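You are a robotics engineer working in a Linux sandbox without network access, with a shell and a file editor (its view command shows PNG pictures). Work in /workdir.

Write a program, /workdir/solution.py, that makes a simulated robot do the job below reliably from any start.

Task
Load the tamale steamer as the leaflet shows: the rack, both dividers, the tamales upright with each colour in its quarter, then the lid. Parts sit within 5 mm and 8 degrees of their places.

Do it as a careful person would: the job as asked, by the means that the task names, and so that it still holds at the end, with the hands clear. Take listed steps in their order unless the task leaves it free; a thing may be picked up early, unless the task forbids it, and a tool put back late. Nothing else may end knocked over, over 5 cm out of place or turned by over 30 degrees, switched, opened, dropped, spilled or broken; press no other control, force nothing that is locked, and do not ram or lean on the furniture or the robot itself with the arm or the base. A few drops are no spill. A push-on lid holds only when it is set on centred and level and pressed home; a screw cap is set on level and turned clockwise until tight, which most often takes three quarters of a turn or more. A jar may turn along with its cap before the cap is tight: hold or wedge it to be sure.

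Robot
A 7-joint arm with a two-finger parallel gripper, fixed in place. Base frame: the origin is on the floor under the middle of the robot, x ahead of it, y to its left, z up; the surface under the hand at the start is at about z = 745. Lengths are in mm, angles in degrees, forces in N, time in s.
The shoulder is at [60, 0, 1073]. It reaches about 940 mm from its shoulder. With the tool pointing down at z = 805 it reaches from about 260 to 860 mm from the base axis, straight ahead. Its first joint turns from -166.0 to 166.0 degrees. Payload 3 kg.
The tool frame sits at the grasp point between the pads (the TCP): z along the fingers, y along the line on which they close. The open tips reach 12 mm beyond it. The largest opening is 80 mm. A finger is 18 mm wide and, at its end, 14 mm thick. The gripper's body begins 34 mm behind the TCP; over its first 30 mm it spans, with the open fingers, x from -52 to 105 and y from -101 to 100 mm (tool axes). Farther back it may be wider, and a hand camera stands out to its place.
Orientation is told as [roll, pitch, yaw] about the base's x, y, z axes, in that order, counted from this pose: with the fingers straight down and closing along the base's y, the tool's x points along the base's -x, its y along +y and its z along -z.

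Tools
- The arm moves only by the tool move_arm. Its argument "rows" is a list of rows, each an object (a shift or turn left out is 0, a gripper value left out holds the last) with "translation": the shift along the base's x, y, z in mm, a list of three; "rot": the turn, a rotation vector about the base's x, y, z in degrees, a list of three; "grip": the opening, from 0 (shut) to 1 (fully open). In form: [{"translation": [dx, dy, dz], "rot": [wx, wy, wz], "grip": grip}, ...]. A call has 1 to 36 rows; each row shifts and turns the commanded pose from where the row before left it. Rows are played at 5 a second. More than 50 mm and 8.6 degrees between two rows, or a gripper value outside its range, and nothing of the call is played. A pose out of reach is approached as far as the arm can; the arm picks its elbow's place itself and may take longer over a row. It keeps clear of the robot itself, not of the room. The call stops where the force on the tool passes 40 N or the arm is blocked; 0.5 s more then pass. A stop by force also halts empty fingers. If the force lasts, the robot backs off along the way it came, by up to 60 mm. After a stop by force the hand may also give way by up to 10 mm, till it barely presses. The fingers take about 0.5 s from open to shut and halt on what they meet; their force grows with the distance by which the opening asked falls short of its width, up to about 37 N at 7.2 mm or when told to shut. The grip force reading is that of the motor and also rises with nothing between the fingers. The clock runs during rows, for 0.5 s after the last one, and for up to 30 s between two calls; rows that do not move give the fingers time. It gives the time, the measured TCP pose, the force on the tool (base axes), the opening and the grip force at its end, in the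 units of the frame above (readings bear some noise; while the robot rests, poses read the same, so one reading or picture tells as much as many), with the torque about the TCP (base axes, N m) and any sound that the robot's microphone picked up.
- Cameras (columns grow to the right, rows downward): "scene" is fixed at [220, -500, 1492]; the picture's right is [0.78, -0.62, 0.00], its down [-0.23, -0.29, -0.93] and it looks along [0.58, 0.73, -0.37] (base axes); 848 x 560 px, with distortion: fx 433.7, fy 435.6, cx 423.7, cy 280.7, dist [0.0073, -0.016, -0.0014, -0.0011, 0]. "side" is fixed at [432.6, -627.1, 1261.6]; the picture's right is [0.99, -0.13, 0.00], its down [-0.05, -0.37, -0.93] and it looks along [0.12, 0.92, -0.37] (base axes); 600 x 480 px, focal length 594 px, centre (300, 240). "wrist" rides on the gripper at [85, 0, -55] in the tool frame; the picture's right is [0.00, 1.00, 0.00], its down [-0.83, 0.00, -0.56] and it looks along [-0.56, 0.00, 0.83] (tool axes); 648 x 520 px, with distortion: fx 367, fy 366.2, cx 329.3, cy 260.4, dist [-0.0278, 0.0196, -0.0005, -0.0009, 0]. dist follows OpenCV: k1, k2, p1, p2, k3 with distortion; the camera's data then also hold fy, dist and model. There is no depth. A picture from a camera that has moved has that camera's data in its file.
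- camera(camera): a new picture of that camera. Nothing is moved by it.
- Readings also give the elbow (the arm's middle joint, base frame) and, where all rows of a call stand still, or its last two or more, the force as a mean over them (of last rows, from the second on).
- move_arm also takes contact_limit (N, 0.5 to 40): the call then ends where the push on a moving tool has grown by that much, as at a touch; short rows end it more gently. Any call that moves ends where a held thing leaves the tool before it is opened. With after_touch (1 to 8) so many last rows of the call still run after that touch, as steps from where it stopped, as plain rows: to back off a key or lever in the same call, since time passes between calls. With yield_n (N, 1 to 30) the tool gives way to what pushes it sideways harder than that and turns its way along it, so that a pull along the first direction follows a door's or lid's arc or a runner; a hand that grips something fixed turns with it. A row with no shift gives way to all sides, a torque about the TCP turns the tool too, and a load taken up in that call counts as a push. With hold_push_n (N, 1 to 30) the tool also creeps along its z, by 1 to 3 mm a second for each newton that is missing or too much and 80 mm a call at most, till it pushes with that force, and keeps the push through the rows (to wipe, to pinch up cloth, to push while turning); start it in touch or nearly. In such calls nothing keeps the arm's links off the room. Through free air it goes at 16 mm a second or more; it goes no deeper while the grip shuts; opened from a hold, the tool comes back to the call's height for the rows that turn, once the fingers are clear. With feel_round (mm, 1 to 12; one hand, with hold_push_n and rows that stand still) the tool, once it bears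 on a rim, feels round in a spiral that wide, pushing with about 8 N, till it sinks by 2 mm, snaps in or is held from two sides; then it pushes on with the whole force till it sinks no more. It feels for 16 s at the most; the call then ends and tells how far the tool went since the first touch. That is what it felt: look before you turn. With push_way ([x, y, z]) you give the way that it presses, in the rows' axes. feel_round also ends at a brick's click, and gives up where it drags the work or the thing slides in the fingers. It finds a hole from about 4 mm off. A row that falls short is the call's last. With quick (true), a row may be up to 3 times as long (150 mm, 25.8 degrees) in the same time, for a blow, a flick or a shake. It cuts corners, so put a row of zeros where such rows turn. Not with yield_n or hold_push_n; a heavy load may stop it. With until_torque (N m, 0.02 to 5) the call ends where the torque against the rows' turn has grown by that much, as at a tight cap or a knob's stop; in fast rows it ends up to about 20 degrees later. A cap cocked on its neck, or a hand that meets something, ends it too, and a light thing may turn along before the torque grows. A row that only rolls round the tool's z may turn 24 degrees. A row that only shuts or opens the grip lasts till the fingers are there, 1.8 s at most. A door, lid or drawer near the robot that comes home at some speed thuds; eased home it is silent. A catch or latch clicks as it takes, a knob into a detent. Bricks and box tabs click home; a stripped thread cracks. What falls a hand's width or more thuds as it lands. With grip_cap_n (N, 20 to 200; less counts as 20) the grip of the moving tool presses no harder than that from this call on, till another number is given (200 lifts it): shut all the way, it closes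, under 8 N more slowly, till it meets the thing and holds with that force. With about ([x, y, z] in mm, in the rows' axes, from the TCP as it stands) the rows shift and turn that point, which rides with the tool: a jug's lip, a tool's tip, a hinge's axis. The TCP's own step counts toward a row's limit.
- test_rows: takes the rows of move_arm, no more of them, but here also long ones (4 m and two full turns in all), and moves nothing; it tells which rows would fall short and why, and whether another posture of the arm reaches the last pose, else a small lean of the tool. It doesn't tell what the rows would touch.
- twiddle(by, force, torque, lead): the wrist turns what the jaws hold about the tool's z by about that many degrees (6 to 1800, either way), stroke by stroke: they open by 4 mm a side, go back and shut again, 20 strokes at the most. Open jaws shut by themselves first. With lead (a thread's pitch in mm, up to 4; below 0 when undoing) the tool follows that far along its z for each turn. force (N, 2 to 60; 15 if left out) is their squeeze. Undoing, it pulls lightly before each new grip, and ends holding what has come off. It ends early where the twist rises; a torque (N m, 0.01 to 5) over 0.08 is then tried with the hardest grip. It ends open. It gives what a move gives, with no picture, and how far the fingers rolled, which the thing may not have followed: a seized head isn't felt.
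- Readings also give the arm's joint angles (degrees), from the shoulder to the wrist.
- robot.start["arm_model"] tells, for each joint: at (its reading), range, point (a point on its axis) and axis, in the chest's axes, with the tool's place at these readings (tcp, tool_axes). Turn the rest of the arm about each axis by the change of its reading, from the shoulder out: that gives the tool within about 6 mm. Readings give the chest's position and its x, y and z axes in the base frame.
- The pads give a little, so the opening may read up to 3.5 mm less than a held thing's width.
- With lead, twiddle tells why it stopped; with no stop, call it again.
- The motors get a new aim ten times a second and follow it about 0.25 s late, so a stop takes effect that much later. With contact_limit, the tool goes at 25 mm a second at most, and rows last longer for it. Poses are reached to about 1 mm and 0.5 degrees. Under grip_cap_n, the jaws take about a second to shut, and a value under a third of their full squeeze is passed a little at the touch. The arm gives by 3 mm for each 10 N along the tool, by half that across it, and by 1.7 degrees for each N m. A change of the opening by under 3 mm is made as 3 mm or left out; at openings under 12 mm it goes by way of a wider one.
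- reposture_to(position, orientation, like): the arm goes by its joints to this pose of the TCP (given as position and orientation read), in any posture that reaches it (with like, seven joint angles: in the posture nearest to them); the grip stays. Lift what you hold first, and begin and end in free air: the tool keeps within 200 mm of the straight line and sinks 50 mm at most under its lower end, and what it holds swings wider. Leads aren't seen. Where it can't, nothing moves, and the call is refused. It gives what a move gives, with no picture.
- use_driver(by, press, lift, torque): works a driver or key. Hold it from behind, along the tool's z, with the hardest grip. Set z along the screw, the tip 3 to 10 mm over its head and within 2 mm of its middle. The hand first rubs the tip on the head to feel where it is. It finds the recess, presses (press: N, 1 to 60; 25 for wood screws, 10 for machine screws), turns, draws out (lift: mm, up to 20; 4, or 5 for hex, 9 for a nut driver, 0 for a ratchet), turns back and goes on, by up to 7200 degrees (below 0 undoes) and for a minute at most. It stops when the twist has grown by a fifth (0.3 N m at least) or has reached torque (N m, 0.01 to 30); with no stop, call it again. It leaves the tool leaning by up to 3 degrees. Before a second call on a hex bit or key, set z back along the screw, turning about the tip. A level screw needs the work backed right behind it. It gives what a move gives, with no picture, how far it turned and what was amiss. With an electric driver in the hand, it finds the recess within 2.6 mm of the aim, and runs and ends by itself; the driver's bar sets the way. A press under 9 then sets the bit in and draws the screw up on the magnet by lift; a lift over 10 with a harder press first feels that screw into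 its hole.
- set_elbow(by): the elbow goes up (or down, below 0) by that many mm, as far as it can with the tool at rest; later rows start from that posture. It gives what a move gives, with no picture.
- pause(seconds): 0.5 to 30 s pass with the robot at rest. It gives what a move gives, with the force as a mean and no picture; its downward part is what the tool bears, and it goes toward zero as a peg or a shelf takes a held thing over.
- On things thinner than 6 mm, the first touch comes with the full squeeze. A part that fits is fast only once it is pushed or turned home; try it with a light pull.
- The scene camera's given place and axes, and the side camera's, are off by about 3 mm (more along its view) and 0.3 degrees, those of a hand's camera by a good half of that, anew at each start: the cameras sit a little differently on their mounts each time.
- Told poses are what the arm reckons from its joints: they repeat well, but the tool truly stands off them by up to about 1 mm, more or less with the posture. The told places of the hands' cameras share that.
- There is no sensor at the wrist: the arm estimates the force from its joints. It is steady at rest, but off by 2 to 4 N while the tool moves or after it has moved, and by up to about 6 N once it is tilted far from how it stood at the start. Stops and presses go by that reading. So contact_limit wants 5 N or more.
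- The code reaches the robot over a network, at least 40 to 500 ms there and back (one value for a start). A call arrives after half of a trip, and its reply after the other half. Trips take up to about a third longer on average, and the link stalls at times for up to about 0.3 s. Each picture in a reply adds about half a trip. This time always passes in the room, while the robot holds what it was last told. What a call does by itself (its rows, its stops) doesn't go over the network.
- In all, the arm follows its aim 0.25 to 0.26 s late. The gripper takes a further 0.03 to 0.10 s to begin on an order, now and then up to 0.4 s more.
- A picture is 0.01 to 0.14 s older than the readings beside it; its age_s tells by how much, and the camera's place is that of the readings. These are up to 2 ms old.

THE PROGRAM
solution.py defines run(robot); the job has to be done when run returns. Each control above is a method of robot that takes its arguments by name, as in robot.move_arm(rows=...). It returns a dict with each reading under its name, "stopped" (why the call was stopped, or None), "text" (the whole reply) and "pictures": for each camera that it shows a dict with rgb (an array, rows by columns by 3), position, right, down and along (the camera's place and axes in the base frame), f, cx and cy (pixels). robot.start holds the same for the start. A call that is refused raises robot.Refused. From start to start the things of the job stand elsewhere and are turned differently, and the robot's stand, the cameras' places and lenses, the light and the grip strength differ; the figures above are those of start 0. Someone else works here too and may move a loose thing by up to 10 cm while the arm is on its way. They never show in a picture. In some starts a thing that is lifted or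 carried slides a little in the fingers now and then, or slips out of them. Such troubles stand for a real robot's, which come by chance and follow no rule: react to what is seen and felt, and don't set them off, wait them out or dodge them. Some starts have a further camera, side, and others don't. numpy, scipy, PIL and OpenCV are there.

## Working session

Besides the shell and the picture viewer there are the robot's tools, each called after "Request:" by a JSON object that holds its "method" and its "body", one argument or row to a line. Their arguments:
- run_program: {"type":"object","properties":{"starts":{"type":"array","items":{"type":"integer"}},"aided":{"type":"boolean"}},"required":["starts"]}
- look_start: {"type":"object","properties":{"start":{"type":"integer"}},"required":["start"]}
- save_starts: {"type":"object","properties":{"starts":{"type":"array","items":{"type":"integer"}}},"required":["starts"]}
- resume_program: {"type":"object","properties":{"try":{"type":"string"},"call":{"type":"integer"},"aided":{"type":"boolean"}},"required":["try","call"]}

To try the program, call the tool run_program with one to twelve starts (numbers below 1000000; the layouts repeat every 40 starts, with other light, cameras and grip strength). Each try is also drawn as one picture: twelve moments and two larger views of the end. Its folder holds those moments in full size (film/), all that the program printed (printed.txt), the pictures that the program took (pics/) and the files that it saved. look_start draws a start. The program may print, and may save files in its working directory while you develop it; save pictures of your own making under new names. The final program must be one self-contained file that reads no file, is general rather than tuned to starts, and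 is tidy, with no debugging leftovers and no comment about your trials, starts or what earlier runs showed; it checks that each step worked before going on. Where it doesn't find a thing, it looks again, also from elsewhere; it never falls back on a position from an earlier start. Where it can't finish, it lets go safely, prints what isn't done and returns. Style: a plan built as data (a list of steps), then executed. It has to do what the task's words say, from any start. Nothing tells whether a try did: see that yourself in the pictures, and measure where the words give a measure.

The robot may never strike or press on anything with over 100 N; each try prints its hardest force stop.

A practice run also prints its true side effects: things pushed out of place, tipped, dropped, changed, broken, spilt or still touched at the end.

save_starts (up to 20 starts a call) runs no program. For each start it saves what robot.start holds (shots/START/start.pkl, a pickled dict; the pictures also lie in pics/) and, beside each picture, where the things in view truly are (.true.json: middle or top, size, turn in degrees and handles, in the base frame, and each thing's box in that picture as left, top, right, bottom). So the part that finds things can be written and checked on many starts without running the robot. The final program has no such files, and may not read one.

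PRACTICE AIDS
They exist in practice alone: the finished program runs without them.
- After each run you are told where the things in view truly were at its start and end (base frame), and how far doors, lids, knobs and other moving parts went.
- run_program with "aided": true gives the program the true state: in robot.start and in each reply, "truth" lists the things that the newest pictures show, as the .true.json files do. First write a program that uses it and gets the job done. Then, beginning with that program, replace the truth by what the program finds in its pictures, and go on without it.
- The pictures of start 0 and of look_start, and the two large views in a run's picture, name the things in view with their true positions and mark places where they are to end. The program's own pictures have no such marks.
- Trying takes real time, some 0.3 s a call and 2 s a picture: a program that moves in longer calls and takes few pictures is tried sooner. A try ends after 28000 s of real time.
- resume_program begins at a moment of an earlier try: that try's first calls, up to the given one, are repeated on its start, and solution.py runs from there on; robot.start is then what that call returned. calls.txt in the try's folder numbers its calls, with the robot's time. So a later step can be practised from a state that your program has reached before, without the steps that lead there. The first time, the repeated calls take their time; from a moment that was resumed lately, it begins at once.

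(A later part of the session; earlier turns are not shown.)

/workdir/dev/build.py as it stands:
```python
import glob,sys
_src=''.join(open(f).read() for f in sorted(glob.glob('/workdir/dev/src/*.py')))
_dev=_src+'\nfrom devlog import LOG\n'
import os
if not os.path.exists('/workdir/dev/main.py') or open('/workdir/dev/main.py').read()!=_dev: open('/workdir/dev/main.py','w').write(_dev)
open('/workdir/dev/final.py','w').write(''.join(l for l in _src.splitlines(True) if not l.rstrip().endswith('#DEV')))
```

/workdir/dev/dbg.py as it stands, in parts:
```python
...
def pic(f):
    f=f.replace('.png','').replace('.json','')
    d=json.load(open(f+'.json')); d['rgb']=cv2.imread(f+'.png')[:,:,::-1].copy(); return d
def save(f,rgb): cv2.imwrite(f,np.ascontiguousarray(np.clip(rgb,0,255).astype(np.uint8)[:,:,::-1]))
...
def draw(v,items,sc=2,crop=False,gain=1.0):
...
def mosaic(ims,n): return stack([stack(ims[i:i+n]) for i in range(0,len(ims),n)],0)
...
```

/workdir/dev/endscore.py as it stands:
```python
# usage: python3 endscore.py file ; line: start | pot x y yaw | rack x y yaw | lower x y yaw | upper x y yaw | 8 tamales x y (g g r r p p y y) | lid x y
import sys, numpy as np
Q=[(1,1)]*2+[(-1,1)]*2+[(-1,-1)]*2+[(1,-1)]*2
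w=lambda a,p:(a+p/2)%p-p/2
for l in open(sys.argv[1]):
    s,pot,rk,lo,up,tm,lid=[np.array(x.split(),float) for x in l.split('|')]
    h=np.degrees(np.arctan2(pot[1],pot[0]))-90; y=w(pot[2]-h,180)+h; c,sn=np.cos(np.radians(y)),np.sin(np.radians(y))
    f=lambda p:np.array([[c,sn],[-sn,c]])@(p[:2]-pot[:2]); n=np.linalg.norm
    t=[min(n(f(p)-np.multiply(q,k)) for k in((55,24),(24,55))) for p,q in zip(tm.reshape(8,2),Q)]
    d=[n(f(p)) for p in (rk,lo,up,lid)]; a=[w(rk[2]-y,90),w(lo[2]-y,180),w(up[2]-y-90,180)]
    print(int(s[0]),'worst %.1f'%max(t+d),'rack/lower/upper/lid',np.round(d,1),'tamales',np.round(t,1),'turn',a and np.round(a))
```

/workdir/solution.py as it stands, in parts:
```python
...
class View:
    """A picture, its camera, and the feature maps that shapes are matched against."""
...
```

```bash
cd /workdir/dev; cat > e037.txt <<'E'
236|476 22 99|475 23 98|475 23 -81|475 23 -171|533 6 508 -29 526 54 491 79 417 38 445 73 460 -34 426 -10|476 21
237|615 -140 -90|615 -139 -180|614 -139 -90|615 -138 -180|638 -196 670 -164 670 -116 639 -86 560 -116 591 -85 560 -163 591 -195|615 -141
238|428 300 -45|429 299 -135|429 299 -45|428 299 -135|484 322 484 278 450 356 406 356 372 279 372 324 406 245 450 244|429 300
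239|557 -193 108|558 -192 -162|557 -191 -72|557 -191 -162|597 -237 617 -199 603 -153 563 -133 498 -187 518 -147 512 -233 552 -252|557 -192
240|578 298 -46|578 299 -136|578 298 -46|579 298 -136|634 275 634 320 601 354 557 354 521 277 523 321 555 242 598 242|580 297
241|402 375 -42|403 375 -132|403 375 -42|403 374 -132|458 401 459 358 421 433 378 431 346 395 346 351 384 319 427 322|402 375
242|499 442 -45|499 443 45|499 443 -45|499 443 -135|554 420 554 464 519 497 476 497 441 421 441 465 477 386 520 387|500 442
243|499 300 -45|499 301 135|498 300 -46|498 300 -135|553 278 554 322 521 356 477 356 442 278 443 324 476 245 519 244|498 300
244|605 336 -45|605 336 -135|605 337 -45|604 336 -135|661 359 660 315 627 393 584 393 550 315 548 358 582 281 625 280|606 335
245|499 371 -45|500 370 45|500 370 -45|500 371 -135|555 393 554 349 520 428 475 427 443 392 444 349 477 316 519 315|500 370
246|534 336 -45|536 336 135|536 337 -45|536 338 -135|590 314 591 358 557 391 511 391 479 313 479 357 511 280 558 281|535 334
247|615 -40 -90|614 -40 180|615 -40 -90|616 -39 180|671 -64 638 -95 670 -16 639 15 560 -15 593 14 560 -64 590 -95|616 -42
E
python3 endscore.py e037.txt; cat > /tmp/t3.py <<'E'
import sys; sys.path.insert(0,'/workdir/dev')
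from dbg import *
F=sorted(glob.glob('/workdir/runs/037_start239/pics/*.png'))[-8:]; print(F)
save('/workdir/dev/m1.png',mosaic([draw(View(pic(f)),[],0.75) for f in F[:6]],3))
E
python3 /tmp/t3.py
```

```text
236 worst 2.3 rack/lower/upper/lid [1.4 1.4 1.4 1. ] tamales [1.4 0.5 0.6 1.1 1.3 1.4 2.3 0.6] turn [-1.  0.  0.]
237 worst 2.0 rack/lower/upper/lid [1.  1.4 2.  1. ] tamales [1.4 0.  0.  1.  0.  0.  1.  0. ] turn [0. 0. 0.]
238 worst 2.1 rack/lower/upper/lid [1.4 1.4 1.  1. ] tamales [0.2 0.2 0.2 0.2 0.9 2.1 0.9 0.2] turn [0. 0. 0.]
239 worst 2.0 rack/lower/upper/lid [1.4 2.  2.  1. ] tamales [0.9 0.3 1.1 0.3 0.7 1.4 0.2 1.1] turn [0. 0. 0.]
240 worst 2.2 rack/lower/upper/lid [1.  0.  1.  2.2] tamales [0.5 1.1 0.5 0.2 0.8 0.5 0.5 1. ] turn [0. 0. 0.]
241 worst 2.0 rack/lower/upper/lid [1.  1.  1.4 0. ] tamales [1.8 2.  1.1 1.6 1.4 1.6 1.3 1.6] turn [0. 0. 0.]
242 worst 2.4 rack/lower/upper/lid [1. 1. 1. 1.] tamales [0.9 0.9 2.1 1.4 2.3 2.4 0.2 1.3] turn [0. 0. 0.]
243 worst 2.1 rack/lower/upper/lid [1. 1. 1. 1.] tamales [1.9 0.9 0.2 0.2 1.1 2.1 1.4 1.9] turn [ 0. -1.  0.]
244 worst 1.9 rack/lower/upper/lid [0.  1.  1.  1.4] tamales [1.1 1.3 1.1 1.5 1.3 1.1 1.4 1.9] turn [0. 0. 0.]
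245 worst 2.1 rack/lower/upper/lid [1.4 1.4 1.  1.4] tamales [0.2 0.9 1.5 2.1 0.9 0.9 0.9 1.9] turn [0. 0. 0.]
246 worst 2.8 rack/lower/upper/lid [2.  2.2 2.8 2.2] tamales [0.2 1.1 1.4 1.4 1.4 1.3 1.1 2.3] turn [0. 0. 0.]
247 worst 2.2 rack/lower/upper/lid [1.  0.  1.4 2.2] tamales [1.  1.  0.  0.  1.  2.2 0.  1. ] turn [0. 0. 0.]
['/workdir/runs/037_start239/pics/336_wrist.png', '/workdir/runs/037_start239/pics/339_wrist.png', '/workdir/runs/037_start239/pics/342_wrist.png', '/workdir/runs/037_start239/pics/354_wrist.png', '/workdir/runs/037_start239/pics/358_wrist.png', '/workdir/runs/037_start239/pics/362_wrist.png', '/workdir/runs/037_start239/pics/371_wrist.png', '/workdir/runs/037_start239/pics/380_wrist.png']
```

View /workdir/dev/m1.png

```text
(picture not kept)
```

```bash
cd /workdir; cmp solution.py runs/037_start236/solution.py && cmp solution.py dev/final.py && echo same; ls dev/hook.py 2>&1; cat dev/src/05_header.py dev/src/10_geometry.py dev/src/40_hand.py
```

```text
same
ls: cannot access 'dev/hook.py': No such file or directory
"""Loads the tamale steamer as its leaflet shows: rack, dividers, tamales, lid.

The parts are found by matching their shapes to the hand camera's pictures. Each part is looked at
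just before it is gripped, measured in the fingers above the pot, lowered by touch and inspected in
its place. A tamale that lies, or stands too far off, is first stood up on a free spot. After a
setback the hand is emptied and the step starts again with a fresh look. The plan is at the end.
"""
import contextlib
import itertools
from dataclasses import dataclass

import cv2
import numpy as np
from scipy.ndimage import median_filter
from scipy.optimize import least_squares
from scipy.spatial import cKDTree
from scipy.spatial.transform import Rotation

# ---------------------------------------------------------------- geometry
# Lengths are in mm, angles in degrees. A part's own frame lies in the middle of its foot, z up.

UP = np.array([0.0, 0.0, 1.0])


def unit(vector):
    return vector / (np.linalg.norm(vector, axis=-1, keepdims=True) + 1e-12)


def square_to(axis, vector):
    """The direction of a vector's part across an axis."""
    return unit(vector - (vector @ axis) * axis)


def turn(vector):
    """Rotation matrix of a rotation vector."""
    return Rotation.from_rotvec(vector, degrees=True).as_matrix()


def turn_of(matrix):
    """Rotation vector of a rotation matrix."""
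    return Rotation.from_matrix(matrix).as_rotvec(degrees=True)


def about_z(angle):
    return turn([0.0, 0.0, angle])


def direction(angle):
    return about_z(angle)[:, 0]


def heading(vector):
    return np.degrees(np.arctan2(vector[1], vector[0]))


def wrap(angle, period=360.0):
    return (angle + period / 2) % period - period / 2


def apart(a, b):
    """Level distance between points."""
    return np.linalg.norm((np.asarray(a) - b)[..., :2], axis=-1)


def swing(a, b):
    """The shortest rotation that takes the direction a to b."""
    axis = np.cross(a, b)
    return turn(unit(axis) * np.degrees(np.arctan2(np.linalg.norm(axis), a @ b)))


class Pose:
    """A place p and axes R; `a @ b` chains two poses and `a(points)` maps points."""

    def __init__(self, p=(0, 0, 0), R=np.eye(3)):
        self.p, self.R = np.array(p, float), np.array(R, float)

    def __matmul__(self, other):
        return Pose(self(other.p), self.R @ other.R)

    def __call__(self, points):
        return np.asarray(points, float) @ self.R.T + self.p

    @property
    def inverse(self):
        return Pose(-self.p @ self.R, self.R.T)

    @property
    def axis(self):
        return self.R[:, 2]

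    @property
    def yaw(self):
        return heading(swing(self.axis, UP) @ self.R[:, 0])

    @property
    def tilt(self):
        return np.degrees(np.arccos(np.clip(self.axis[2], -1, 1)))

    def shifted(self, shift):
        return Pose(self.p + shift, self.R)

    def nudged(self, change):
        """Shifted by the first three numbers and turned by the last three, in the outer axes."""
        return Pose(self.p + change[:3], turn(change[3:]) @ self.R)

    def change_to(self, other):
        return np.r_[other.p - self.p, turn_of(other.R @ self.R.T)]

    def resembles(self, other, distance, angle):
        change = self.change_to(other)
        return np.linalg.norm(change[:3]) < distance and np.linalg.norm(change[3:]) < angle


# ---------------------------------------------------------------- the hand and the room it needs

DOWN = np.diag([-1.0, 1.0, -1.0])  # tool axes with the fingers straight down
FULL_OPENING = 80.0
SHORTEST_REACH, LONGEST_REACH = 200.0, 712.0  # from the shoulder to the wrist's middle
TWIST_RANGE = (-108.0, 198.0)


def box_skin(low, high, step):
    """Points on the faces of a box."""
    points = lattice(*(np.linspace(a, b, int(np.ceil(abs(b - a) / step)) + 1) for a, b in zip(low, high)))
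    return points[np.any(np.isclose(points, low) | np.isclose(points, high), axis=1)]


PALM = np.concatenate([box_skin((-20, -101, -34), (20, 101, -44), 12), box_skin((-29, -101, -70), (29, 101, -100), 30),
                       box_skin((-53, -18, -44), (-30, 18, -81), 18), box_skin((75, -22, -48), (97, 22, -60), 12),
                       box_skin((30, -22, -68), (110, 22, -82), 20)])


def finger_skin(gap):
    """Points on the two fingers: a straight pad, then a shank that flares outward."""
    points = [(x, side * (gap / 2 + y), z) for side in (1, -1) for x in (-9, -3, 3, 9)
              for y, z in ((0, 12), (7, 12), (14.5, 12), (0, 0), (14.5, 3), (14.5, -6), (20, -14), (26, -22), (26, -34))]
    return np.array(points, float)


def finger_outlines(gap):
    """Corner sets whose hulls cover the fingers in the hand camera's picture."""
    pad = lattice((-9.5, 9.5), (gap / 2 - 1, gap / 2 + 15), (-8, 12))
    shank = np.r_[pad[pad[:, 2] < 0], lattice((-11, 11), (gap / 2 + 6, gap / 2 + 27), (-21, -34))]
    return [corners * (1, side, 1) for corners in (pad, shank) for side in (1, -1)]


def tool_pose(place, yaw, lean=(0, 0, 0)):
    return Pose(place, turn(lean) @ about_z(yaw) @ DOWN)


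def yaw_and_lean(tool):
    lean = swing(-UP, tool.axis)
    return heading((lean.T @ tool.R @ DOWN)[:, 0]), turn_of(lean)


@dataclass
class Solid:
    """An obstacle: a box between two corners, or a turned body with a (height, radius) profile."""
    pose: Pose
    low: tuple = None
    high: tuple = None
    profile: tuple = None
    hollow: bool = False  # the room outside the profile is solid, as round the inside of a pot

    def distance(self, points):
        local = (points - self.pose.p) @ self.pose.R
        if self.profile is None:
            beyond = np.maximum(self.low - local, local - self.high)
        else:
            heights, radii = zip(*self.profile)
            across = np.hypot(local[:, 0], local[:, 1]) - np.interp(local[:, 2], heights, radii)
            beyond = np.c_[-across if self.hollow else across,
                           np.maximum(heights[0] - local[:, 2], local[:, 2] - heights[-1])]
        return np.linalg.norm(np.maximum(beyond, 0), axis=1) + np.minimum(beyond.max(1), 0)


def drum(pose, radius, height, hollow=False):
    return Solid(pose, profile=((0, radius), (height, radius)), hollow=hollow)


@dataclass
class Posture:
    wrist: np.ndarray  # the wrist's middle
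    inward: np.ndarray  # from the tool's axis to the wrist's middle
    stretch: float  # from the shoulder to the wrist's middle
    bend: float  # of the hand, down from the forearm's line
    roll: float  # of the forearm, to either side
    twist: float  # of the last joint, from where the hand camera faces the robot


class Links:
    """A rough model of the arm, with the elbow up."""

    def __init__(self, shoulder):
        self.shoulder = np.array(shoulder, float)
        self.dead_ends = []

    def forearm(self, wrist, offset=0.0):
        """The direction from the wrist to the elbow; the forearm's own axis is 12 degrees steeper."""
        home = self.shoulder - wrist
        length = np.linalg.norm(home)
        rise = np.arccos(np.clip((393 ** 2 + length ** 2 - 327 ** 2) / (2 * 393 * length), -1, 1)) + np.radians(offset)
        return np.cos(rise) * home / length + np.sin(rise) * square_to(home / length, UP)

    def posture(self, tool):
        back = tool(-207 * UP)
        inward = straight = square_to(tool.axis, self.shoulder - back)
        for _ in range(2):
            forearm = self.forearm(back + 88 * inward, 12)
            bend = forearm @ straight
            inward = square_to(tool.axis, forearm + max(0.0, 0.3 - bend) * straight)
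        wrist = back + 88 * inward
        return Posture(wrist, inward, np.linalg.norm(wrist - self.shoulder), np.degrees(np.arcsin(bend)),
                       np.degrees(np.arccos(min(inward @ straight, 1))), wrap(heading(inward @ tool.R) - 45) + 45)

    def azimuth(self, tool):
        return heading(tool(-207 * UP) - self.shoulder)

    def strain(self, tool):
        """A cost that grows near the arm's limits and where it has stuck, and is infinite beyond the limits."""
        arm = self.posture(tool)
        margin, inner = min(arm.twist - TWIST_RANGE[0], TWIST_RANGE[1] - arm.twist), apart(arm.wrist, self.shoulder)
        if not SHORTEST_REACH - 5 < arm.stretch < LONGEST_REACH + 0.5 or margin < 0 or inner < 140 or arm.bend < -22:
            return np.inf
        stuck = sum(tool.resembles(pose, 120, 35) for pose in self.dead_ends)
        return (max(0, arm.stretch - 680, 235 - arm.stretch) / 4 + max(0, arm.stretch - 708) + max(0, 230 - inner) / 8
                + max(0, 35 + arm.roll / 2 - margin) / 8 + max(0, 10 - arm.bend) * (1 + arm.roll / 15) / 4 + 25 * stuck)

    def in_reach(self, tool):
        """The pose, shifted to or from the shoulder as far as it takes to be in reach."""
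        for _ in range(3):
            arm = self.posture(tool)
            excess = arm.stretch - np.clip(arm.stretch, SHORTEST_REACH, LONGEST_REACH)
            if not excess:
                break
            tool = tool.shifted(excess * unit((self.shoulder - arm.wrist) * (1, 1, 0)))
        return tool

    def balls(self, tool):
        """Middles and radii of balls that cover the wrist and the forearm."""
        arm = self.posture(tool)
        wrist, sideways, forearm = arm.wrist, np.cross(tool.axis, arm.inward), self.forearm(arm.wrist)
        middles = [tool(-125 * UP), tool(-170 * UP), tool(-230 * UP), wrist]
        middles += [wrist + side * 70 * sideways + along * forearm for side in (1, -1) for along in (0, 70)]
        middles += [wrist + along * forearm for along in (90, 170, 250)]
        return np.array(middles), np.array([50, 50, 55, 58] + [52] * 4 + [62] * 3, float)

    def clearances(self, tool, gap, solids, load=np.zeros((0, 3))):
        """The least distance to each solid from the arm, the hand and the points of its load."""
        middles, radii = self.balls(tool)
        points = np.r_[middles, tool(np.r_[PALM, finger_skin(gap), load])]
        radii = np.pad(radii, (0, len(points) - len(radii)))
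        return np.array([(solid.distance(points) - radii).min() for solid in solids])

    def way(self, start, goal, stride, swing_per_row=8.0):
        """Poses one row apart on a straight line, easing in and out, with the wrist inside its range."""
        (yaw0, lean0), (yaw1, lean1) = yaw_and_lean(start), yaw_and_lean(goal)
        rough = self.posture(goal).twist - self.posture(start).twist + wrap(self.azimuth(goal) - self.azimuth(start))
        change = rough + wrap(yaw1 - yaw0 - rough)
        rows = max(np.linalg.norm(goal.p - start.p) / stride, (abs(change) + np.linalg.norm(lean1 - lean0)) / swing_per_row)
        if rows < 0.001:
            return []
        count = int(np.ceil(1.5 * rows)) + 1
        shares = [t * t * (3 - 2 * t) for t in np.arange(1, count + 1) / count]
        return [self.in_reach(tool_pose(start.p + t * (goal.p - start.p), yaw0 + t * change, lean0 + t * (lean1 - lean0)))
                for t in shares]
```

View /workdir/runs/037_start246/film.png

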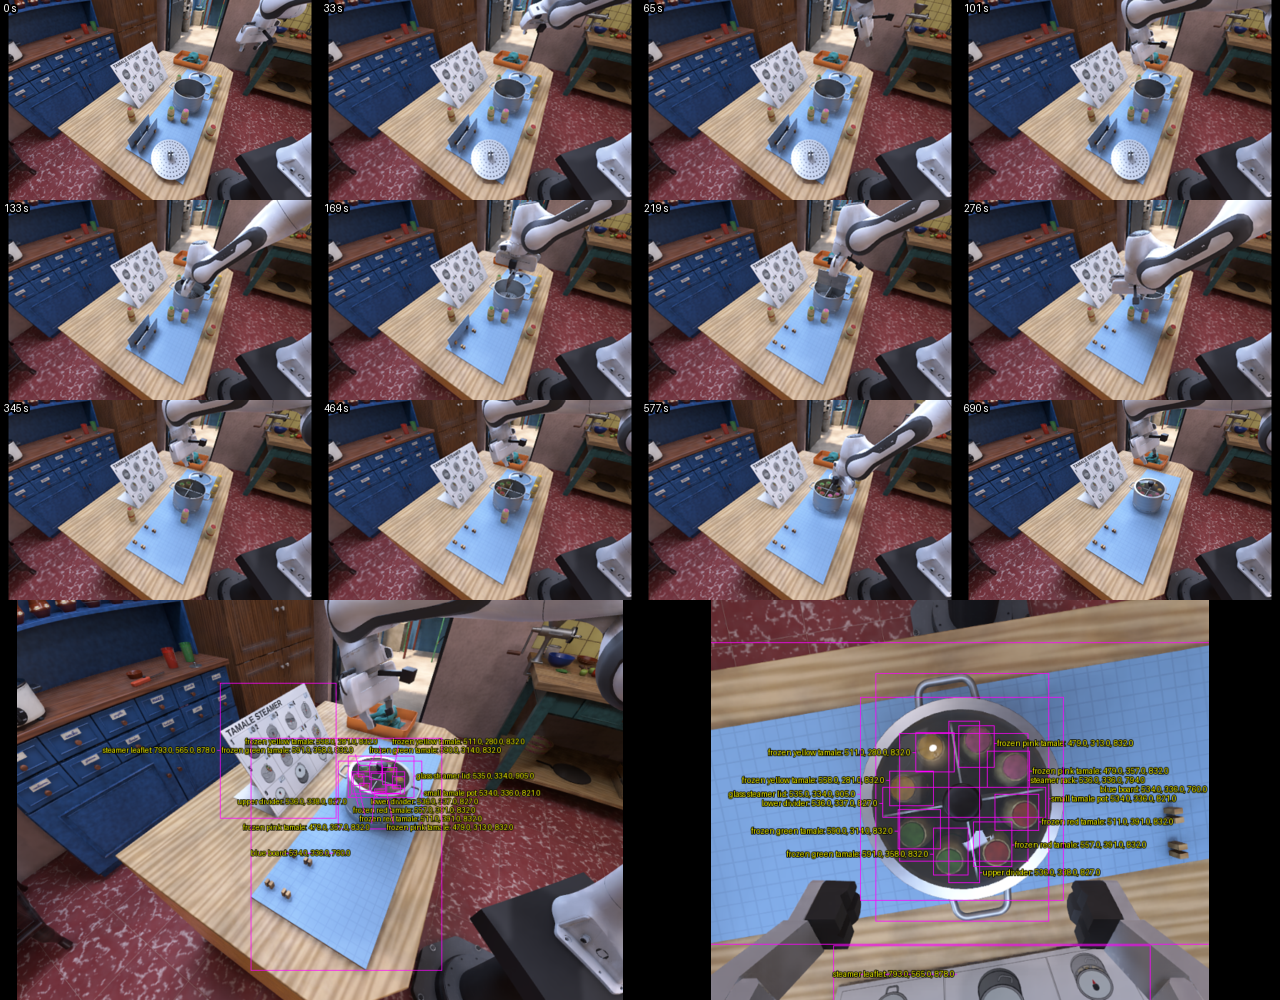

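Request:
{"method": "run_program", "body": {
  "starts": [248,249,250,251,252,253,254,255,256,257,258,259]
}}

```text
start 248: the program ran to its end; ended at 701 s after 349 calls; force stops 0; side effects: none; picture: runs/038_start248/film.png
truly, at the start (base frame, mm): small tamale pot middle [463.0, 265.0, 821.0], turned -45.0 degrees; steamer rack middle [146.0, 420.0, 790.0], turned 158.0 degrees; lower divider middle [279.0, 555.0, 799.0], turned -45.0 degrees; upper divider middle [315.0, 590.0, 799.0], turned -45.0 degrees; frozen green tamale middle [430.0, 629.0, 795.0], turned -19.0 degrees; frozen green tamale middle [756.0, 166.0, 804.0], turned -40.0 degrees; frozen red tamale middle [205.0, 227.0, 763.0], turned -44.0 degrees; frozen red tamale middle [445.0, 479.0, 804.0], turned -164.0 degrees; frozen pink tamale middle [525.0, 140.0, 804.0], turned 25.0 degrees; frozen pink tamale middle [321.0, 356.0, 804.0], turned -45.0 degrees; frozen yellow tamale middle [600.0, 208.0, 804.0], turned 111.0 degrees; frozen yellow tamale middle [561.0, -41.0, 804.0], turned -91.0 degrees; glass steamer lid middle [693.0, 35.0, 777.0], turned -45.0 degrees; blue board middle [463.0, 265.0, 760.0], turned -45.0 degrees
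truly, at the end (base frame, mm): small tamale pot middle [463.0, 265.0, 821.0], turned -45.0 degrees; steamer rack middle [463.0, 265.0, 794.0], turned 135.0 degrees; lower divider middle [463.0, 266.0, 827.0], turned -45.0 degrees; upper divider middle [462.0, 265.0, 827.0], turned -135.0 degrees; frozen green tamale middle [520.0, 287.0, 832.0], turned -5.0 degrees; frozen green tamale middle [520.0, 243.0, 832.0], turned -79.0 degrees; frozen red tamale middle [442.0, 321.0, 832.0], turned -92.0 degrees; frozen red tamale middle [485.0, 322.0, 832.0], turned -113.0 degrees; frozen pink tamale middle [408.0, 245.0, 832.0], turned 111.0 degrees; frozen pink tamale middle [407.0, 288.0, 832.0], turned -48.0 degrees; frozen yellow tamale middle [484.0, 210.0, 832.0], turned -120.0 degrees; frozen yellow tamale middle [442.0, 209.0, 832.0], turned -40.0 degrees; glass steamer lid middle [463.0, 264.0, 905.0], turned -30.0 degrees; blue board middle [463.0, 265.0, 760.0], turned -45.0 degrees; steamer leaflet middle [716.0, 476.0, 878.0], turned -35.0 degrees
The steamer is loaded.

start 249: the program ran to its end; ended at 692 s after 340 calls; force stops 0; side effects: none; picture: runs/038_start249/film.png
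truly, at the start (base frame, mm): small tamale pot middle [342.0, -568.0, 821.0], turned 47.0 degrees; steamer rack middle [513.0, -225.0, 790.0], turned 82.0 degrees; lower divider middle [626.0, -350.0, 799.0], turned -135.0 degrees; upper divider middle [661.0, -385.0, 799.0], turned -135.0 degrees; frozen green tamale middle [478.0, -442.0, 804.0], turned -135.0 degrees; frozen green tamale middle [77.0, -610.0, 804.0], turned -140.0 degrees; frozen red tamale middle [221.0, -368.0, 795.0], turned 87.0 degrees; frozen red tamale middle [663.0, -534.0, 795.0], turned -95.0 degrees; frozen pink tamale middle [215.0, -658.0, 804.0], turned 75.0 degrees; frozen pink tamale middle [407.0, -415.0, 804.0], turned -172.0 degrees; frozen yellow tamale middle [180.0, -486.0, 804.0], turned -155.0 degrees; frozen yellow tamale middle [296.0, -727.0, 804.0], turned -135.0 degrees; glass steamer lid middle [106.0, -764.0, 777.0], turned -135.0 degrees; blue board middle [336.0, -534.0, 760.0], turned -135.0 degrees
truly, at the end (base frame, mm): small tamale pot middle [343.0, -568.0, 821.0], turned 47.0 degrees; steamer rack middle [342.0, -567.0, 794.0], turned 47.0 degrees; lower divider middle [343.0, -566.0, 827.0], turned -133.0 degrees; upper divider middle [342.0, -566.0, 827.0], turned 137.0 degrees; frozen green tamale middle [367.0, -623.0, 832.0], turned 176.0 degrees; frozen green tamale middle [322.0, -625.0, 832.0], turned -73.0 degrees; frozen red tamale middle [400.0, -588.0, 832.0], turned 108.0 degrees; frozen red tamale middle [398.0, -545.0, 832.0], turned -29.0 degrees; frozen pink tamale middle [319.0, -514.0, 832.0], turned 29.0 degrees; frozen pink tamale middle [363.0, -512.0, 832.0], turned 169.0 degrees; frozen yellow tamale middle [287.0, -550.0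, 832.0], turned -141.0 degrees; frozen yellow tamale middle [287.0, -592.0, 832.0], turned -140.0 degrees; glass steamer lid middle [342.0, -569.0, 905.0], turned -133.0 degrees; blue board middle [336.0, -534.0, 760.0], turned -135.0 degrees; steamer leaflet middle [539.0, -844.0, 878.0], turned -127.0 degrees
The steamer is loaded.

start 250: the program ran to its end; ended at 710 s after 356 calls; force stops 0; side effects: none; picture: runs/038_start250/film.png
truly, at the start (base frame, mm): small tamale pot middle [605.0, 406.0, 821.0], turned -45.0 degrees; steamer rack middle [281.0, 545.0, 786.0], turned -118.0 degrees; lower divider middle [421.0, 696.0, 799.0], turned -45.0 degrees; upper divider middle [456.0, 732.0, 799.0], turned -45.0 degrees; frozen green tamale middle [504.0, 574.0, 804.0], turned -3.0 degrees; frozen green tamale middle [624.0, 241.0, 804.0], turned 41.0 degrees; frozen red tamale middle [398.0, 346.0, 795.0], turned 129.0 degrees; frozen red tamale middle [439.0, 606.0, 804.0], turned -13.0 degrees; frozen pink tamale middle [747.0, 315.0, 804.0], turned -45.0 degrees; frozen pink tamale middle [449.0, 507.0, 804.0], turned 55.0 degrees; frozen yellow tamale middle [660.0, 191.0, 804.0], turned -65.0 degrees; frozen yellow tamale middle [910.0, 305.0, 804.0], turned 173.0 degrees; glass steamer lid middle [817.0, 137.0, 777.0], turned -129.0 degrees
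truly, at the end (base frame, mm): small tamale pot middle [605.0, 406.0, 821.0], turned -45.0 degrees; steamer rack middle [604.0, 408.0, 794.0], turned -135.0 degrees; lower divider middle [604.0, 408.0, 827.0], turned -45.0 degrees; upper divider middle [604.0, 407.0, 827.0], turned -135.0 degrees; frozen green tamale middle [659.0, 428.0, 832.0], turned -128.0 degrees; frozen green tamale middle [660.0, 386.0, 832.0], turned 50.0 degrees; frozen red tamale middle [627.0, 462.0, 832.0], turned 18.0 degrees; frozen red tamale middle [583.0, 462.0, 832.0], turned -88.0 degrees; frozen pink tamale middle [548.0, 385.0, 832.0], turned -180.0 degrees; frozen pink tamale middle [548.0, 428.0, 832.0], turned 35.0 degrees; frozen yellow tamale middle [582.0, 351.0, 832.0], turned -157.0 degrees; frozen yellow tamale middle [628.0, 350.0, 832.0], turned -101.0 degrees; glass steamer lid middle [606.0, 407.0, 905.0], turned -144.0 degrees; blue board middle [605.0, 406.0, 760.0], turned -45.0 degrees; steamer leaflet middle [797.0, 645.0, 878.0], turned -37.0 degrees
The steamer is loaded.

start 251: the program ran to its end; ended at 741 s after 377 calls; force stops 0; side effects: none; picture: runs/038_start251/film.png
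truly, at the start (base frame, mm): small tamale pot middle [453.0, 377.0, 821.0], turned 132.0 degrees; steamer rack middle [197.0, 638.0, 790.0], turned -85.0 degrees; lower divider middle [350.0, 696.0, 799.0], turned -45.0 degrees; upper divider middle [386.0, 732.0, 799.0], turned -45.0 degrees; frozen green tamale middle [424.0, 556.0, 804.0], turned -100.0 degrees; frozen green tamale middle [813.0, 328.0, 804.0], turned -159.0 degrees; frozen red tamale middle [246.0, 450.0, 795.0], turned 83.0 degrees; frozen red tamale middle [473.0, 636.0, 804.0], turned 69.0 degrees; frozen pink tamale middle [688.0, 322.0, 804.0], turned 58.0 degrees; frozen pink tamale middle [392.0, 498.0, 804.0], turned -45.0 degrees; frozen yellow tamale middle [534.0, 241.0, 804.0], turned -143.0 degrees; frozen yellow tamale middle [608.0, 263.0, 804.0], turned -14.0 degrees; glass steamer lid middle [754.0, 161.0, 777.0], turned -24.0 degrees; blue board middle [534.0, 406.0, 760.0], turned -45.0 degrees
truly, at the end (base frame, mm): small tamale pot middle [453.0, 377.0, 821.0], turned 132.0 degrees; steamer rack middle [454.0, 377.0, 794.0], turned -48.0 degrees; lower divider middle [454.0, 377.0, 827.0], turned -48.0 degrees; upper divider middle [454.0, 376.0, 827.0], turned -138.0 degrees; frozen green tamale middle [509.0, 353.0, 832.0], turned -166.0 degrees; frozen green tamale middle [512.0, 396.0, 832.0], turned -78.0 degrees; frozen red tamale middle [478.0, 432.0, 832.0], turned 113.0 degrees; frozen red tamale middle [434.0, 433.0, 832.0], turned 151.0 degrees; frozen pink tamale middle [397.0, 358.0, 832.0], turned 50.0 degrees; frozen pink tamale middle [399.0, 402.0, 832.0], turned -9.0 degrees; frozen yellow tamale middle [429.0, 322.0, 832.0], turned -154.0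 degrees; frozen yellow tamale middle [472.0, 321.0, 832.0], turned 107.0 degrees; glass steamer lid middle [454.0, 376.0, 905.0], turned -12.0 degrees; blue board middle [534.0, 406.0, 760.0], turned -45.0 degrees
put the upper divider in: the upper divider slipped out of the fingers
stand the second green tamale in: the green tamale slipped out of the fingers
The steamer is loaded.

start 252: the program ran to its end; ended at 1043 s after 506 calls; force stops 0; side effects: none; picture: runs/038_start252/film.png
truly, at the start (base frame, mm): small tamale pot middle [516.0, 290.0, 821.0], turned -46.0 degrees; steamer rack middle [257.0, 528.0, 790.0], turned 69.0 degrees; lower divider middle [386.0, 590.0, 799.0], turned -45.0 degrees; upper divider middle [421.0, 626.0, 799.0], turned -45.0 degrees; frozen green tamale middle [589.0, 633.0, 795.0], turned -23.0 degrees; frozen green tamale middle [685.0, 141.0, 804.0], turned -148.0 degrees; frozen red tamale middle [342.0, 371.0, 804.0], turned -148.0 degrees; frozen red tamale middle [465.0, 491.0, 804.0], turned -172.0 degrees; frozen pink tamale middle [853.0, 209.0, 804.0], turned 24.0 degrees; frozen pink tamale middle [427.0, 392.0, 804.0], turned -45.0 degrees; frozen yellow tamale middle [595.0, 152.0, 804.0], turned -166.0 degrees; frozen yellow tamale middle [735.0, 207.0, 804.0], turned -35.0 degrees; glass steamer lid middle [799.0, 71.0, 777.0], turned -45.0 degrees; blue board middle [569.0, 300.0, 760.0], turned -45.0 degrees
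truly, at the end (base frame, mm): small tamale pot middle [516.0, 289.0, 821.0], turned -46.0 degrees; steamer rack middle [515.0, 289.0, 794.0], turned 44.0 degrees; lower divider middle [515.0, 290.0, 827.0], turned -46.0 degrees; upper divider middle [516.0, 290.0, 827.0], turned -135.0 degrees; frozen green tamale middle [571.0, 310.0, 832.0], turned -27.0 degrees; frozen green tamale middle [571.0, 266.0, 832.0], turned -83.0 degrees; frozen red tamale middle [537.0, 346.0, 832.0], turned -85.0 degrees; frozen red tamale middle [493.0, 345.0, 832.0], turned -82.0 degrees; frozen pink tamale middle [459.0, 269.0, 832.0], turned -109.0 degrees; frozen pink tamale middle [460.0, 313.0, 832.0], turned -22.0 degrees; frozen yellow tamale middle [494.0, 234.0, 832.0], turned -169.0 degrees; frozen yellow tamale middle [537.0, 234.0, 832.0], turned 16.0 degrees; glass steamer lid middle [515.0, 288.0, 905.0], turned -30.0 degrees; blue board middle [569.0, 300.0, 760.0], turned -45.0 degrees; steamer leaflet middle [874.0, 463.0, 878.0], turned -36.0 degrees
stand the first green tamale in: the arm did not get where it should (stopped in row 5: the held thing left the tool; the commanded pose is now the measured one)
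stand the second green tamale in: the arm did not get where it should (stopped in row 7: the held thing left the tool; the commanded pose is now the measured one)
stand the second pink tamale in: the pink tamale slipped out of the fingers
stand the second pink tamale in: the pink tamale slipped out of the fingers
stand the second pink tamale in: the pink tamale slipped out of the fingers
The steamer is loaded.

start 253: the program ran to its end; ended at 618 s after 329 calls; force stops 0; side effects: none; picture: runs/038_start253/film.png
truly, at the start (base frame, mm): small tamale pot middle [463.0, 406.0, 821.0], turned -45.0 degrees; steamer rack middle [95.0, 589.0, 786.0], turned 23.0 degrees; lower divider middle [279.0, 696.0, 799.0], turned -45.0 degrees; upper divider middle [315.0, 732.0, 799.0], turned -45.0 degrees; frozen green tamale middle [425.0, 616.0, 804.0], turned 60.0 degrees; frozen green tamale middle [577.0, 286.0, 804.0], turned -36.0 degrees; frozen red tamale middle [164.0, 445.0, 795.0], turned 107.0 degrees; frozen red tamale middle [439.0, 746.0, 795.0], turned -171.0 degrees; frozen pink tamale middle [763.0, 300.0, 804.0], turned -63.0 degrees; frozen pink tamale middle [321.0, 498.0, 804.0], turned -45.0 degrees; frozen yellow tamale middle [504.0, 213.0, 804.0], turned -45.0 degrees; frozen yellow tamale middle [618.0, 359.0, 804.0], turned 45.0 degrees; glass steamer lid middle [622.0, 97.0, 777.0], turned -61.0 degrees; blue board middle [463.0, 406.0, 760.0], turned -45.0 degrees
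truly, at the end (base frame, mm): small tamale pot middle [463.0, 406.0, 821.0], turned -45.0 degrees; steamer rack middle [465.0, 406.0, 794.0], turned 45.0 degrees; lower divider middle [464.0, 405.0, 827.0], turned -45.0 degrees; upper divider middle [463.0, 405.0, 827.0], turned -135.0 degrees; frozen green tamale middle [519.0, 428.0, 832.0], turned 57.0 degrees; frozen green tamale middle [520.0, 384.0, 832.0], turned 3.0 degrees; frozen red tamale middle [484.0, 461.0, 832.0], turned 139.0 degrees; frozen red tamale middle [442.0, 462.0, 832.0], turned -81.0 degrees; frozen pink tamale middle [407.0, 385.0, 832.0], turned -68.0 degrees; frozen pink tamale middle [408.0, 429.0, 832.0], turned -48.0 degrees; frozen yellow tamale middle [440.0, 350.0, 832.0], turned -9.0 degrees; frozen yellow tamale middle [485.0, 350.0, 832.0], turned 43.0 degrees; glass steamer lid middle [464.0, 407.0, 905.0], turned -46.0 degrees; blue board middle [463.0, 406.0, 760.0], turned -45.0 degrees; steamer leaflet middle [749.0, 586.0, 878.0], turned -57.0 degrees
The steamer is loaded.

start 254: the program ran to its end; ended at 617 s after 316 calls; force stops 0; side effects: none; picture: runs/038_start254/film.png
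truly, at the start (base frame, mm): small tamale pot middle [503.0, 303.0, 821.0], turned -45.0 degrees; steamer rack middle [186.0, 545.0, 790.0], turned 29.0 degrees; lower divider middle [317.0, 591.0, 799.0], turned -45.0 degrees; upper divider middle [352.0, 627.0, 799.0], turned -45.0 degrees; frozen green tamale middle [412.0, 494.0, 804.0], turned -62.0 degrees; frozen green tamale middle [613.0, 3.0, 804.0], turned -50.0 degrees; frozen red tamale middle [304.0, 241.0, 795.0], turned -112.0 degrees; frozen red tamale middle [324.0, 459.0, 804.0], turned -8.0 degrees; frozen pink tamale middle [696.0, 244.0, 804.0], turned -174.0 degrees; frozen pink tamale middle [366.0, 385.0, 804.0], turned 45.0 degrees; frozen yellow tamale middle [545.0, 65.0, 804.0], turned 50.0 degrees; frozen yellow tamale middle [601.0, 159.0, 804.0], turned 68.0 degrees; glass steamer lid middle [734.0, 74.0, 777.0], turned -45.0 degrees; blue board middle [503.0, 303.0, 760.0], turned -45.0 degrees
truly, at the end (base frame, mm): small tamale pot middle [503.0, 303.0, 821.0], turned -45.0 degrees; steamer rack middle [503.0, 303.0, 794.0], turned 45.0 degrees; lower divider middle [502.0, 304.0, 827.0], turned -45.0 degrees; upper divider middle [502.0, 304.0, 827.0], turned -135.0 degrees; frozen green tamale middle [559.0, 324.0, 832.0], turned -49.0 degrees; frozen green tamale middle [559.0, 282.0, 832.0], turned -83.0 degrees; frozen red tamale middle [524.0, 358.0, 832.0], turned -60.0 degrees; frozen red tamale middle [481.0, 359.0, 832.0], turned 93.0 degrees; frozen pink tamale middle [447.0, 280.0, 832.0], turned -162.0 degrees; frozen pink tamale middle [447.0, 323.0, 832.0], turned 42.0 degrees; frozen yellow tamale middle [480.0, 246.0, 832.0], turned 99.0 degrees; frozen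 yellow tamale middle [526.0, 248.0, 832.0], turned 107.0 degrees; glass steamer lid middle [502.0, 302.0, 905.0], turned -59.0 degrees; blue board middle [503.0, 303.0, 760.0], turned -45.0 degrees; steamer leaflet middle [667.0, 642.0, 878.0], turned -37.0 degrees
The steamer is loaded.

start 255: the program ran to its end; ended at 725 s after 349 calls; force stops 0; side effects: none; picture: runs/038_start255/film.png
truly, at the start (base frame, mm): small tamale pot middle [499.0, 301.0, 821.0], turned -45.0 degrees; steamer rack middle [153.0, 547.0, 786.0], turned -116.0 degrees; lower divider middle [315.0, 590.0, 799.0], turned -45.0 degrees; upper divider middle [350.0, 626.0, 799.0], turned -45.0 degrees; frozen green tamale middle [426.0, 421.0, 804.0], turned -83.0 degrees; frozen green tamale middle [554.0, 127.0, 804.0], turned -113.0 degrees; frozen red tamale middle [224.0, 306.0, 795.0], turned -18.0 degrees; frozen red tamale middle [407.0, 518.0, 804.0], turned 141.0 degrees; frozen pink tamale middle [676.0, 228.0, 804.0], turned 67.0 degrees; frozen pink tamale middle [356.0, 392.0, 804.0], turned -45.0 degrees; frozen yellow tamale middle [612.0, -6.0, 804.0], turned 137.0 degrees; frozen yellow tamale middle [774.0, 226.0, 804.0], turned -123.0 degrees; glass steamer lid middle [728.0, 71.0, 777.0], turned -45.0 degrees; blue board middle [499.0, 301.0, 760.0], turned -45.0 degrees
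truly, at the end (base frame, mm): small tamale pot middle [499.0, 301.0, 821.0], turned -45.0 degrees; steamer rack middle [499.0, 301.0, 794.0], turned -135.0 degrees; lower divider middle [498.0, 302.0, 827.0], turned -45.0 degrees; upper divider middle [498.0, 301.0, 827.0], turned -135.0 degrees; frozen green tamale middle [555.0, 322.0, 832.0], turned -158.0 degrees; frozen green tamale middle [554.0, 278.0, 832.0], turned -176.0 degrees; frozen red tamale middle [521.0, 358.0, 832.0], turned 34.0 degrees; frozen red tamale middle [476.0, 357.0, 832.0], turned -114.0 degrees; frozen pink tamale middle [443.0, 279.0, 832.0], turned 76.0 degrees; frozen pink tamale middle [444.0, 322.0, 832.0], turned -48.0 degrees; frozen yellow tamale middle [477.0, 246.0, 832.0], turned -174.0 degrees; frozen yellow tamale middle [519.0, 246.0, 832.0], turned 89.0 degrees; glass steamer lid middle [499.0, 300.0, 905.0], turned -59.0 degrees; blue board middle [499.0, 301.0, 760.0], turned -45.0 degrees; steamer leaflet middle [740.0, 571.0, 878.0], turned -36.0 degrees
stand the second green tamale in: the green tamale slipped out of the fingers
The steamer is loaded.

start 256: the program ran to its end; ended at 727 s after 363 calls; force stops 0; side effects: none; picture: runs/038_start256/film.png
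truly, at the start (base frame, mm): small tamale pot middle [429.0, 300.0, 821.0], turned -44.0 degrees; steamer rack middle [99.0, 463.0, 786.0], turned -41.0 degrees; lower divider middle [241.0, 587.0, 799.0], turned -44.0 degrees; upper divider middle [275.0, 622.0, 799.0], turned -44.0 degrees; frozen green tamale middle [285.0, 471.0, 804.0], turned 50.0 degrees; frozen green tamale middle [470.0, 135.0, 804.0], turned -144.0 degrees; frozen red tamale middle [144.0, 269.0, 763.0], turned 139.0 degrees; frozen red tamale middle [426.0, 503.0, 804.0], turned 54.0 degrees; frozen pink tamale middle [556.0, 245.0, 804.0], turned -121.0 degrees; frozen pink tamale middle [265.0, 409.0, 804.0], turned -8.0 degrees; frozen yellow tamale middle [535.0, 6.0, 804.0], turned 9.0 degrees; frozen yellow tamale middle [638.0, 287.0, 804.0], turned -34.0 degrees; glass steamer lid middle [662.0, 73.0, 777.0], turned -44.0 degrees; blue board middle [429.0, 300.0, 760.0], turned -44.0 degrees; steamer leaflet middle [641.0, 567.0, 878.0], turned -56.0 degrees
truly, at the end (base frame, mm): small tamale pot middle [429.0, 300.0, 821.0], turned -44.0 degrees; steamer rack middle [428.0, 300.0, 794.0], turned -44.0 degrees; lower divider middle [428.0, 300.0, 827.0], turned -44.0 degrees; upper divider middle [428.0, 301.0, 827.0], turned -134.0 degrees; frozen green tamale middle [484.0, 322.0, 832.0], turned 48.0 degrees; frozen green tamale middle [486.0, 280.0, 832.0], turned -77.0 degrees; frozen red tamale middle [406.0, 356.0, 832.0], turned -30.0 degrees; frozen red tamale middle [450.0, 356.0, 832.0], turned 101.0 degrees; frozen pink tamale middle [373.0, 276.0, 832.0], turned -74.0 degrees; frozen pink tamale middle [372.0, 322.0, 832.0], turned -27.0 degrees; frozen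 yellow tamale middle [407.0, 244.0, 832.0], turned 49.0 degrees; frozen yellow tamale middle [450.0, 243.0, 832.0], turned 48.0 degrees; glass steamer lid middle [429.0, 298.0, 905.0], turned -58.0 degrees; blue board middle [429.0, 300.0, 760.0], turned -44.0 degrees; steamer leaflet middle [641.0, 567.0, 878.0], turned -56.0 degrees
The steamer is loaded.

start 257: the program ran to its end; ended at 606 s after 345 calls; force stops 0; side effects: none; picture: runs/038_start257/film.png
truly, at the start (base frame, mm): small tamale pot middle [499.0, 230.0, 821.0], turned -45.0 degrees; steamer rack middle [131.0, 390.0, 786.0], turned -62.0 degrees; lower divider middle [315.0, 520.0, 799.0], turned -45.0 degrees; upper divider middle [350.0, 555.0, 799.0], turned -45.0 degrees; frozen green tamale middle [299.0, 433.0, 804.0], turned -94.0 degrees; frozen green tamale middle [634.0, 166.0, 804.0], turned 140.0 degrees; frozen red tamale middle [208.0, 262.0, 795.0], turned 55.0 degrees; frozen red tamale middle [479.0, 591.0, 795.0], turned -35.0 degrees; frozen pink tamale middle [648.0, 35.0, 804.0], turned 167.0 degrees; frozen pink tamale middle [356.0, 321.0, 804.0], turned -45.0 degrees; frozen yellow tamale middle [520.0, 25.0, 804.0], turned -149.0 degrees; frozen yellow tamale middle [564.0, 112.0, 804.0], turned 131.0 degrees; glass steamer lid middle [804.0, 73.0, 777.0], turned -135.0 degrees
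truly, at the end (base frame, mm): small tamale pot middle [498.0, 231.0, 821.0], turned -46.0 degrees; steamer rack middle [498.0, 231.0, 794.0], turned -45.0 degrees; lower divider middle [498.0, 230.0, 827.0], turned -46.0 degrees; upper divider middle [498.0, 229.0, 827.0], turned -135.0 degrees; frozen green tamale middle [554.0, 208.0, 832.0], turned -140.0 degrees; frozen green tamale middle [555.0, 251.0, 832.0], turned -176.0 degrees; frozen red tamale middle [521.0, 287.0, 832.0], turned 105.0 degrees; frozen red tamale middle [477.0, 287.0, 832.0], turned -105.0 degrees; frozen pink tamale middle [443.0, 209.0, 832.0], turned 178.0 degrees; frozen pink tamale middle [443.0, 253.0, 832.0], turned -49.0 degrees; frozen yellow tamale middle [476.0, 175.0, 832.0], turned -98.0 degrees; frozen yellow tamale middle [519.0, 176.0, 832.0], turned 157.0 degrees; glass steamer lid middle [498.0, 231.0, 905.0], turned -121.0 degrees; blue board middle [499.0, 230.0, 760.0], turned -45.0 degrees; steamer leaflet middle [724.0, 469.0, 878.0], turned -38.0 degrees
The steamer is loaded.

start 258: the program ran to its end; ended at 783 s after 368 calls; force stops 0; side effects: none; picture: runs/038_start258/film.png
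truly, at the start (base frame, mm): small tamale pot middle [465.0, 415.0, 821.0], turned -44.0 degrees; steamer rack middle [154.0, 565.0, 790.0], turned 105.0 degrees; lower divider middle [278.0, 704.0, 799.0], turned -44.0 degrees; upper divider middle [313.0, 739.0, 799.0], turned -44.0 degrees; frozen green tamale middle [435.0, 579.0, 804.0], turned -165.0 degrees; frozen green tamale middle [525.0, 234.0, 804.0], turned -155.0 degrees; frozen red tamale middle [292.0, 307.0, 795.0], turned 130.0 degrees; frozen red tamale middle [414.0, 766.0, 795.0], turned 97.0 degrees; frozen pink tamale middle [632.0, 305.0, 804.0], turned 48.0 degrees; frozen pink tamale middle [322.0, 505.0, 804.0], turned -44.0 degrees; frozen yellow tamale middle [436.0, 136.0, 763.0], turned 137.0 degrees; frozen yellow tamale middle [629.0, 390.0, 804.0], turned -96.0 degrees; glass steamer lid middle [696.0, 188.0, 777.0], turned -44.0 degrees; blue board middle [465.0, 415.0, 760.0], turned -44.0 degrees
truly, at the end (base frame, mm): small tamale pot middle [465.0, 415.0, 821.0], turned -44.0 degrees; steamer rack middle [465.0, 416.0, 794.0], turned 135.0 degrees; lower divider middle [465.0, 415.0, 827.0], turned -45.0 degrees; upper divider middle [464.0, 415.0, 827.0], turned -135.0 degrees; frozen green tamale middle [521.0, 438.0, 832.0], turned 177.0 degrees; frozen green tamale middle [521.0, 394.0, 832.0], turned 142.0 degrees; frozen red tamale middle [487.0, 472.0, 832.0], turned 169.0 degrees; frozen red tamale middle [443.0, 472.0, 832.0], turned -171.0 degrees; frozen pink tamale middle [408.0, 395.0, 832.0], turned 72.0 degrees; frozen pink tamale middle [410.0, 437.0, 832.0], turned -47.0 degrees; frozen yellow tamale middle [486.0, 360.0, 832.0], turned 24.0 degrees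; frozen yellow tamale middle [442.0, 360.0, 832.0], turned -147.0 degrees; glass steamer lid middle [464.0, 414.0, 905.0], turned -60.0 degrees; blue board middle [465.0, 415.0, 760.0], turned -44.0 degrees; steamer leaflet middle [665.0, 610.0, 878.0], turned -46.0 degrees
The steamer is loaded.

start 259: the program ran to its end; ended at 578 s after 311 calls; force stops 0; side effects: none; picture: runs/038_start259/film.png
truly, at the start (base frame, mm): small tamale pot middle [463.0, 336.0, 821.0], turned -45.0 degrees; steamer rack middle [118.0, 543.0, 786.0], turned -156.0 degrees; lower divider middle [279.0, 626.0, 799.0], turned -45.0 degrees; upper divider middle [315.0, 661.0, 799.0], turned -45.0 degrees; frozen green tamale middle [388.0, 452.0, 804.0], turned -41.0 degrees; frozen green tamale middle [512.0, 144.0, 804.0], turned -73.0 degrees; frozen red tamale middle [211.0, 332.0, 795.0], turned 137.0 degrees; frozen red tamale middle [407.0, 677.0, 795.0], turned -107.0 degrees; frozen pink tamale middle [699.0, 249.0, 804.0], turned -120.0 degrees; frozen pink tamale middle [321.0, 427.0, 804.0], turned -45.0 degrees; frozen yellow tamale middle [590.0, 243.0, 804.0], turned 128.0 degrees; frozen yellow tamale middle [639.0, 290.0, 804.0], turned 135.0 degrees; glass steamer lid middle [617.0, 32.0, 777.0], turned -146.0 degrees
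truly, at the end (base frame, mm): small tamale pot middle [463.0, 336.0, 821.0], turned -45.0 degrees; steamer rack middle [464.0, 335.0, 794.0], turned -135.0 degrees; lower divider middle [464.0, 335.0, 827.0], turned -45.0 degrees; upper divider middle [464.0, 335.0, 827.0], turned -135.0 degrees; frozen green tamale middle [519.0, 357.0, 832.0], turned -97.0 degrees; frozen green tamale middle [520.0, 314.0, 832.0], turned -124.0 degrees; frozen red tamale middle [485.0, 391.0, 832.0], turned 177.0 degrees; frozen red tamale middle [441.0, 391.0, 832.0], turned -25.0 degrees; frozen pink tamale middle [407.0, 315.0, 832.0], turned -125.0 degrees; frozen pink tamale middle [408.0, 358.0, 832.0], turned -48.0 degrees; frozen yellow tamale middle [441.0, 280.0, 832.0], turned 38.0 degrees; frozen yellow tamale middle [484.0, 280.0, 832.0], turned -123.0 degrees; glass steamer lid middle [465.0, 335.0, 905.0], turned -131.0 degrees; blue board middle [463.0, 336.0, 760.0], turned -45.0 degrees; steamer leaflet middle [732.0, 513.0, 878.0], turned -40.0 degrees
The steamer is loaded.
```

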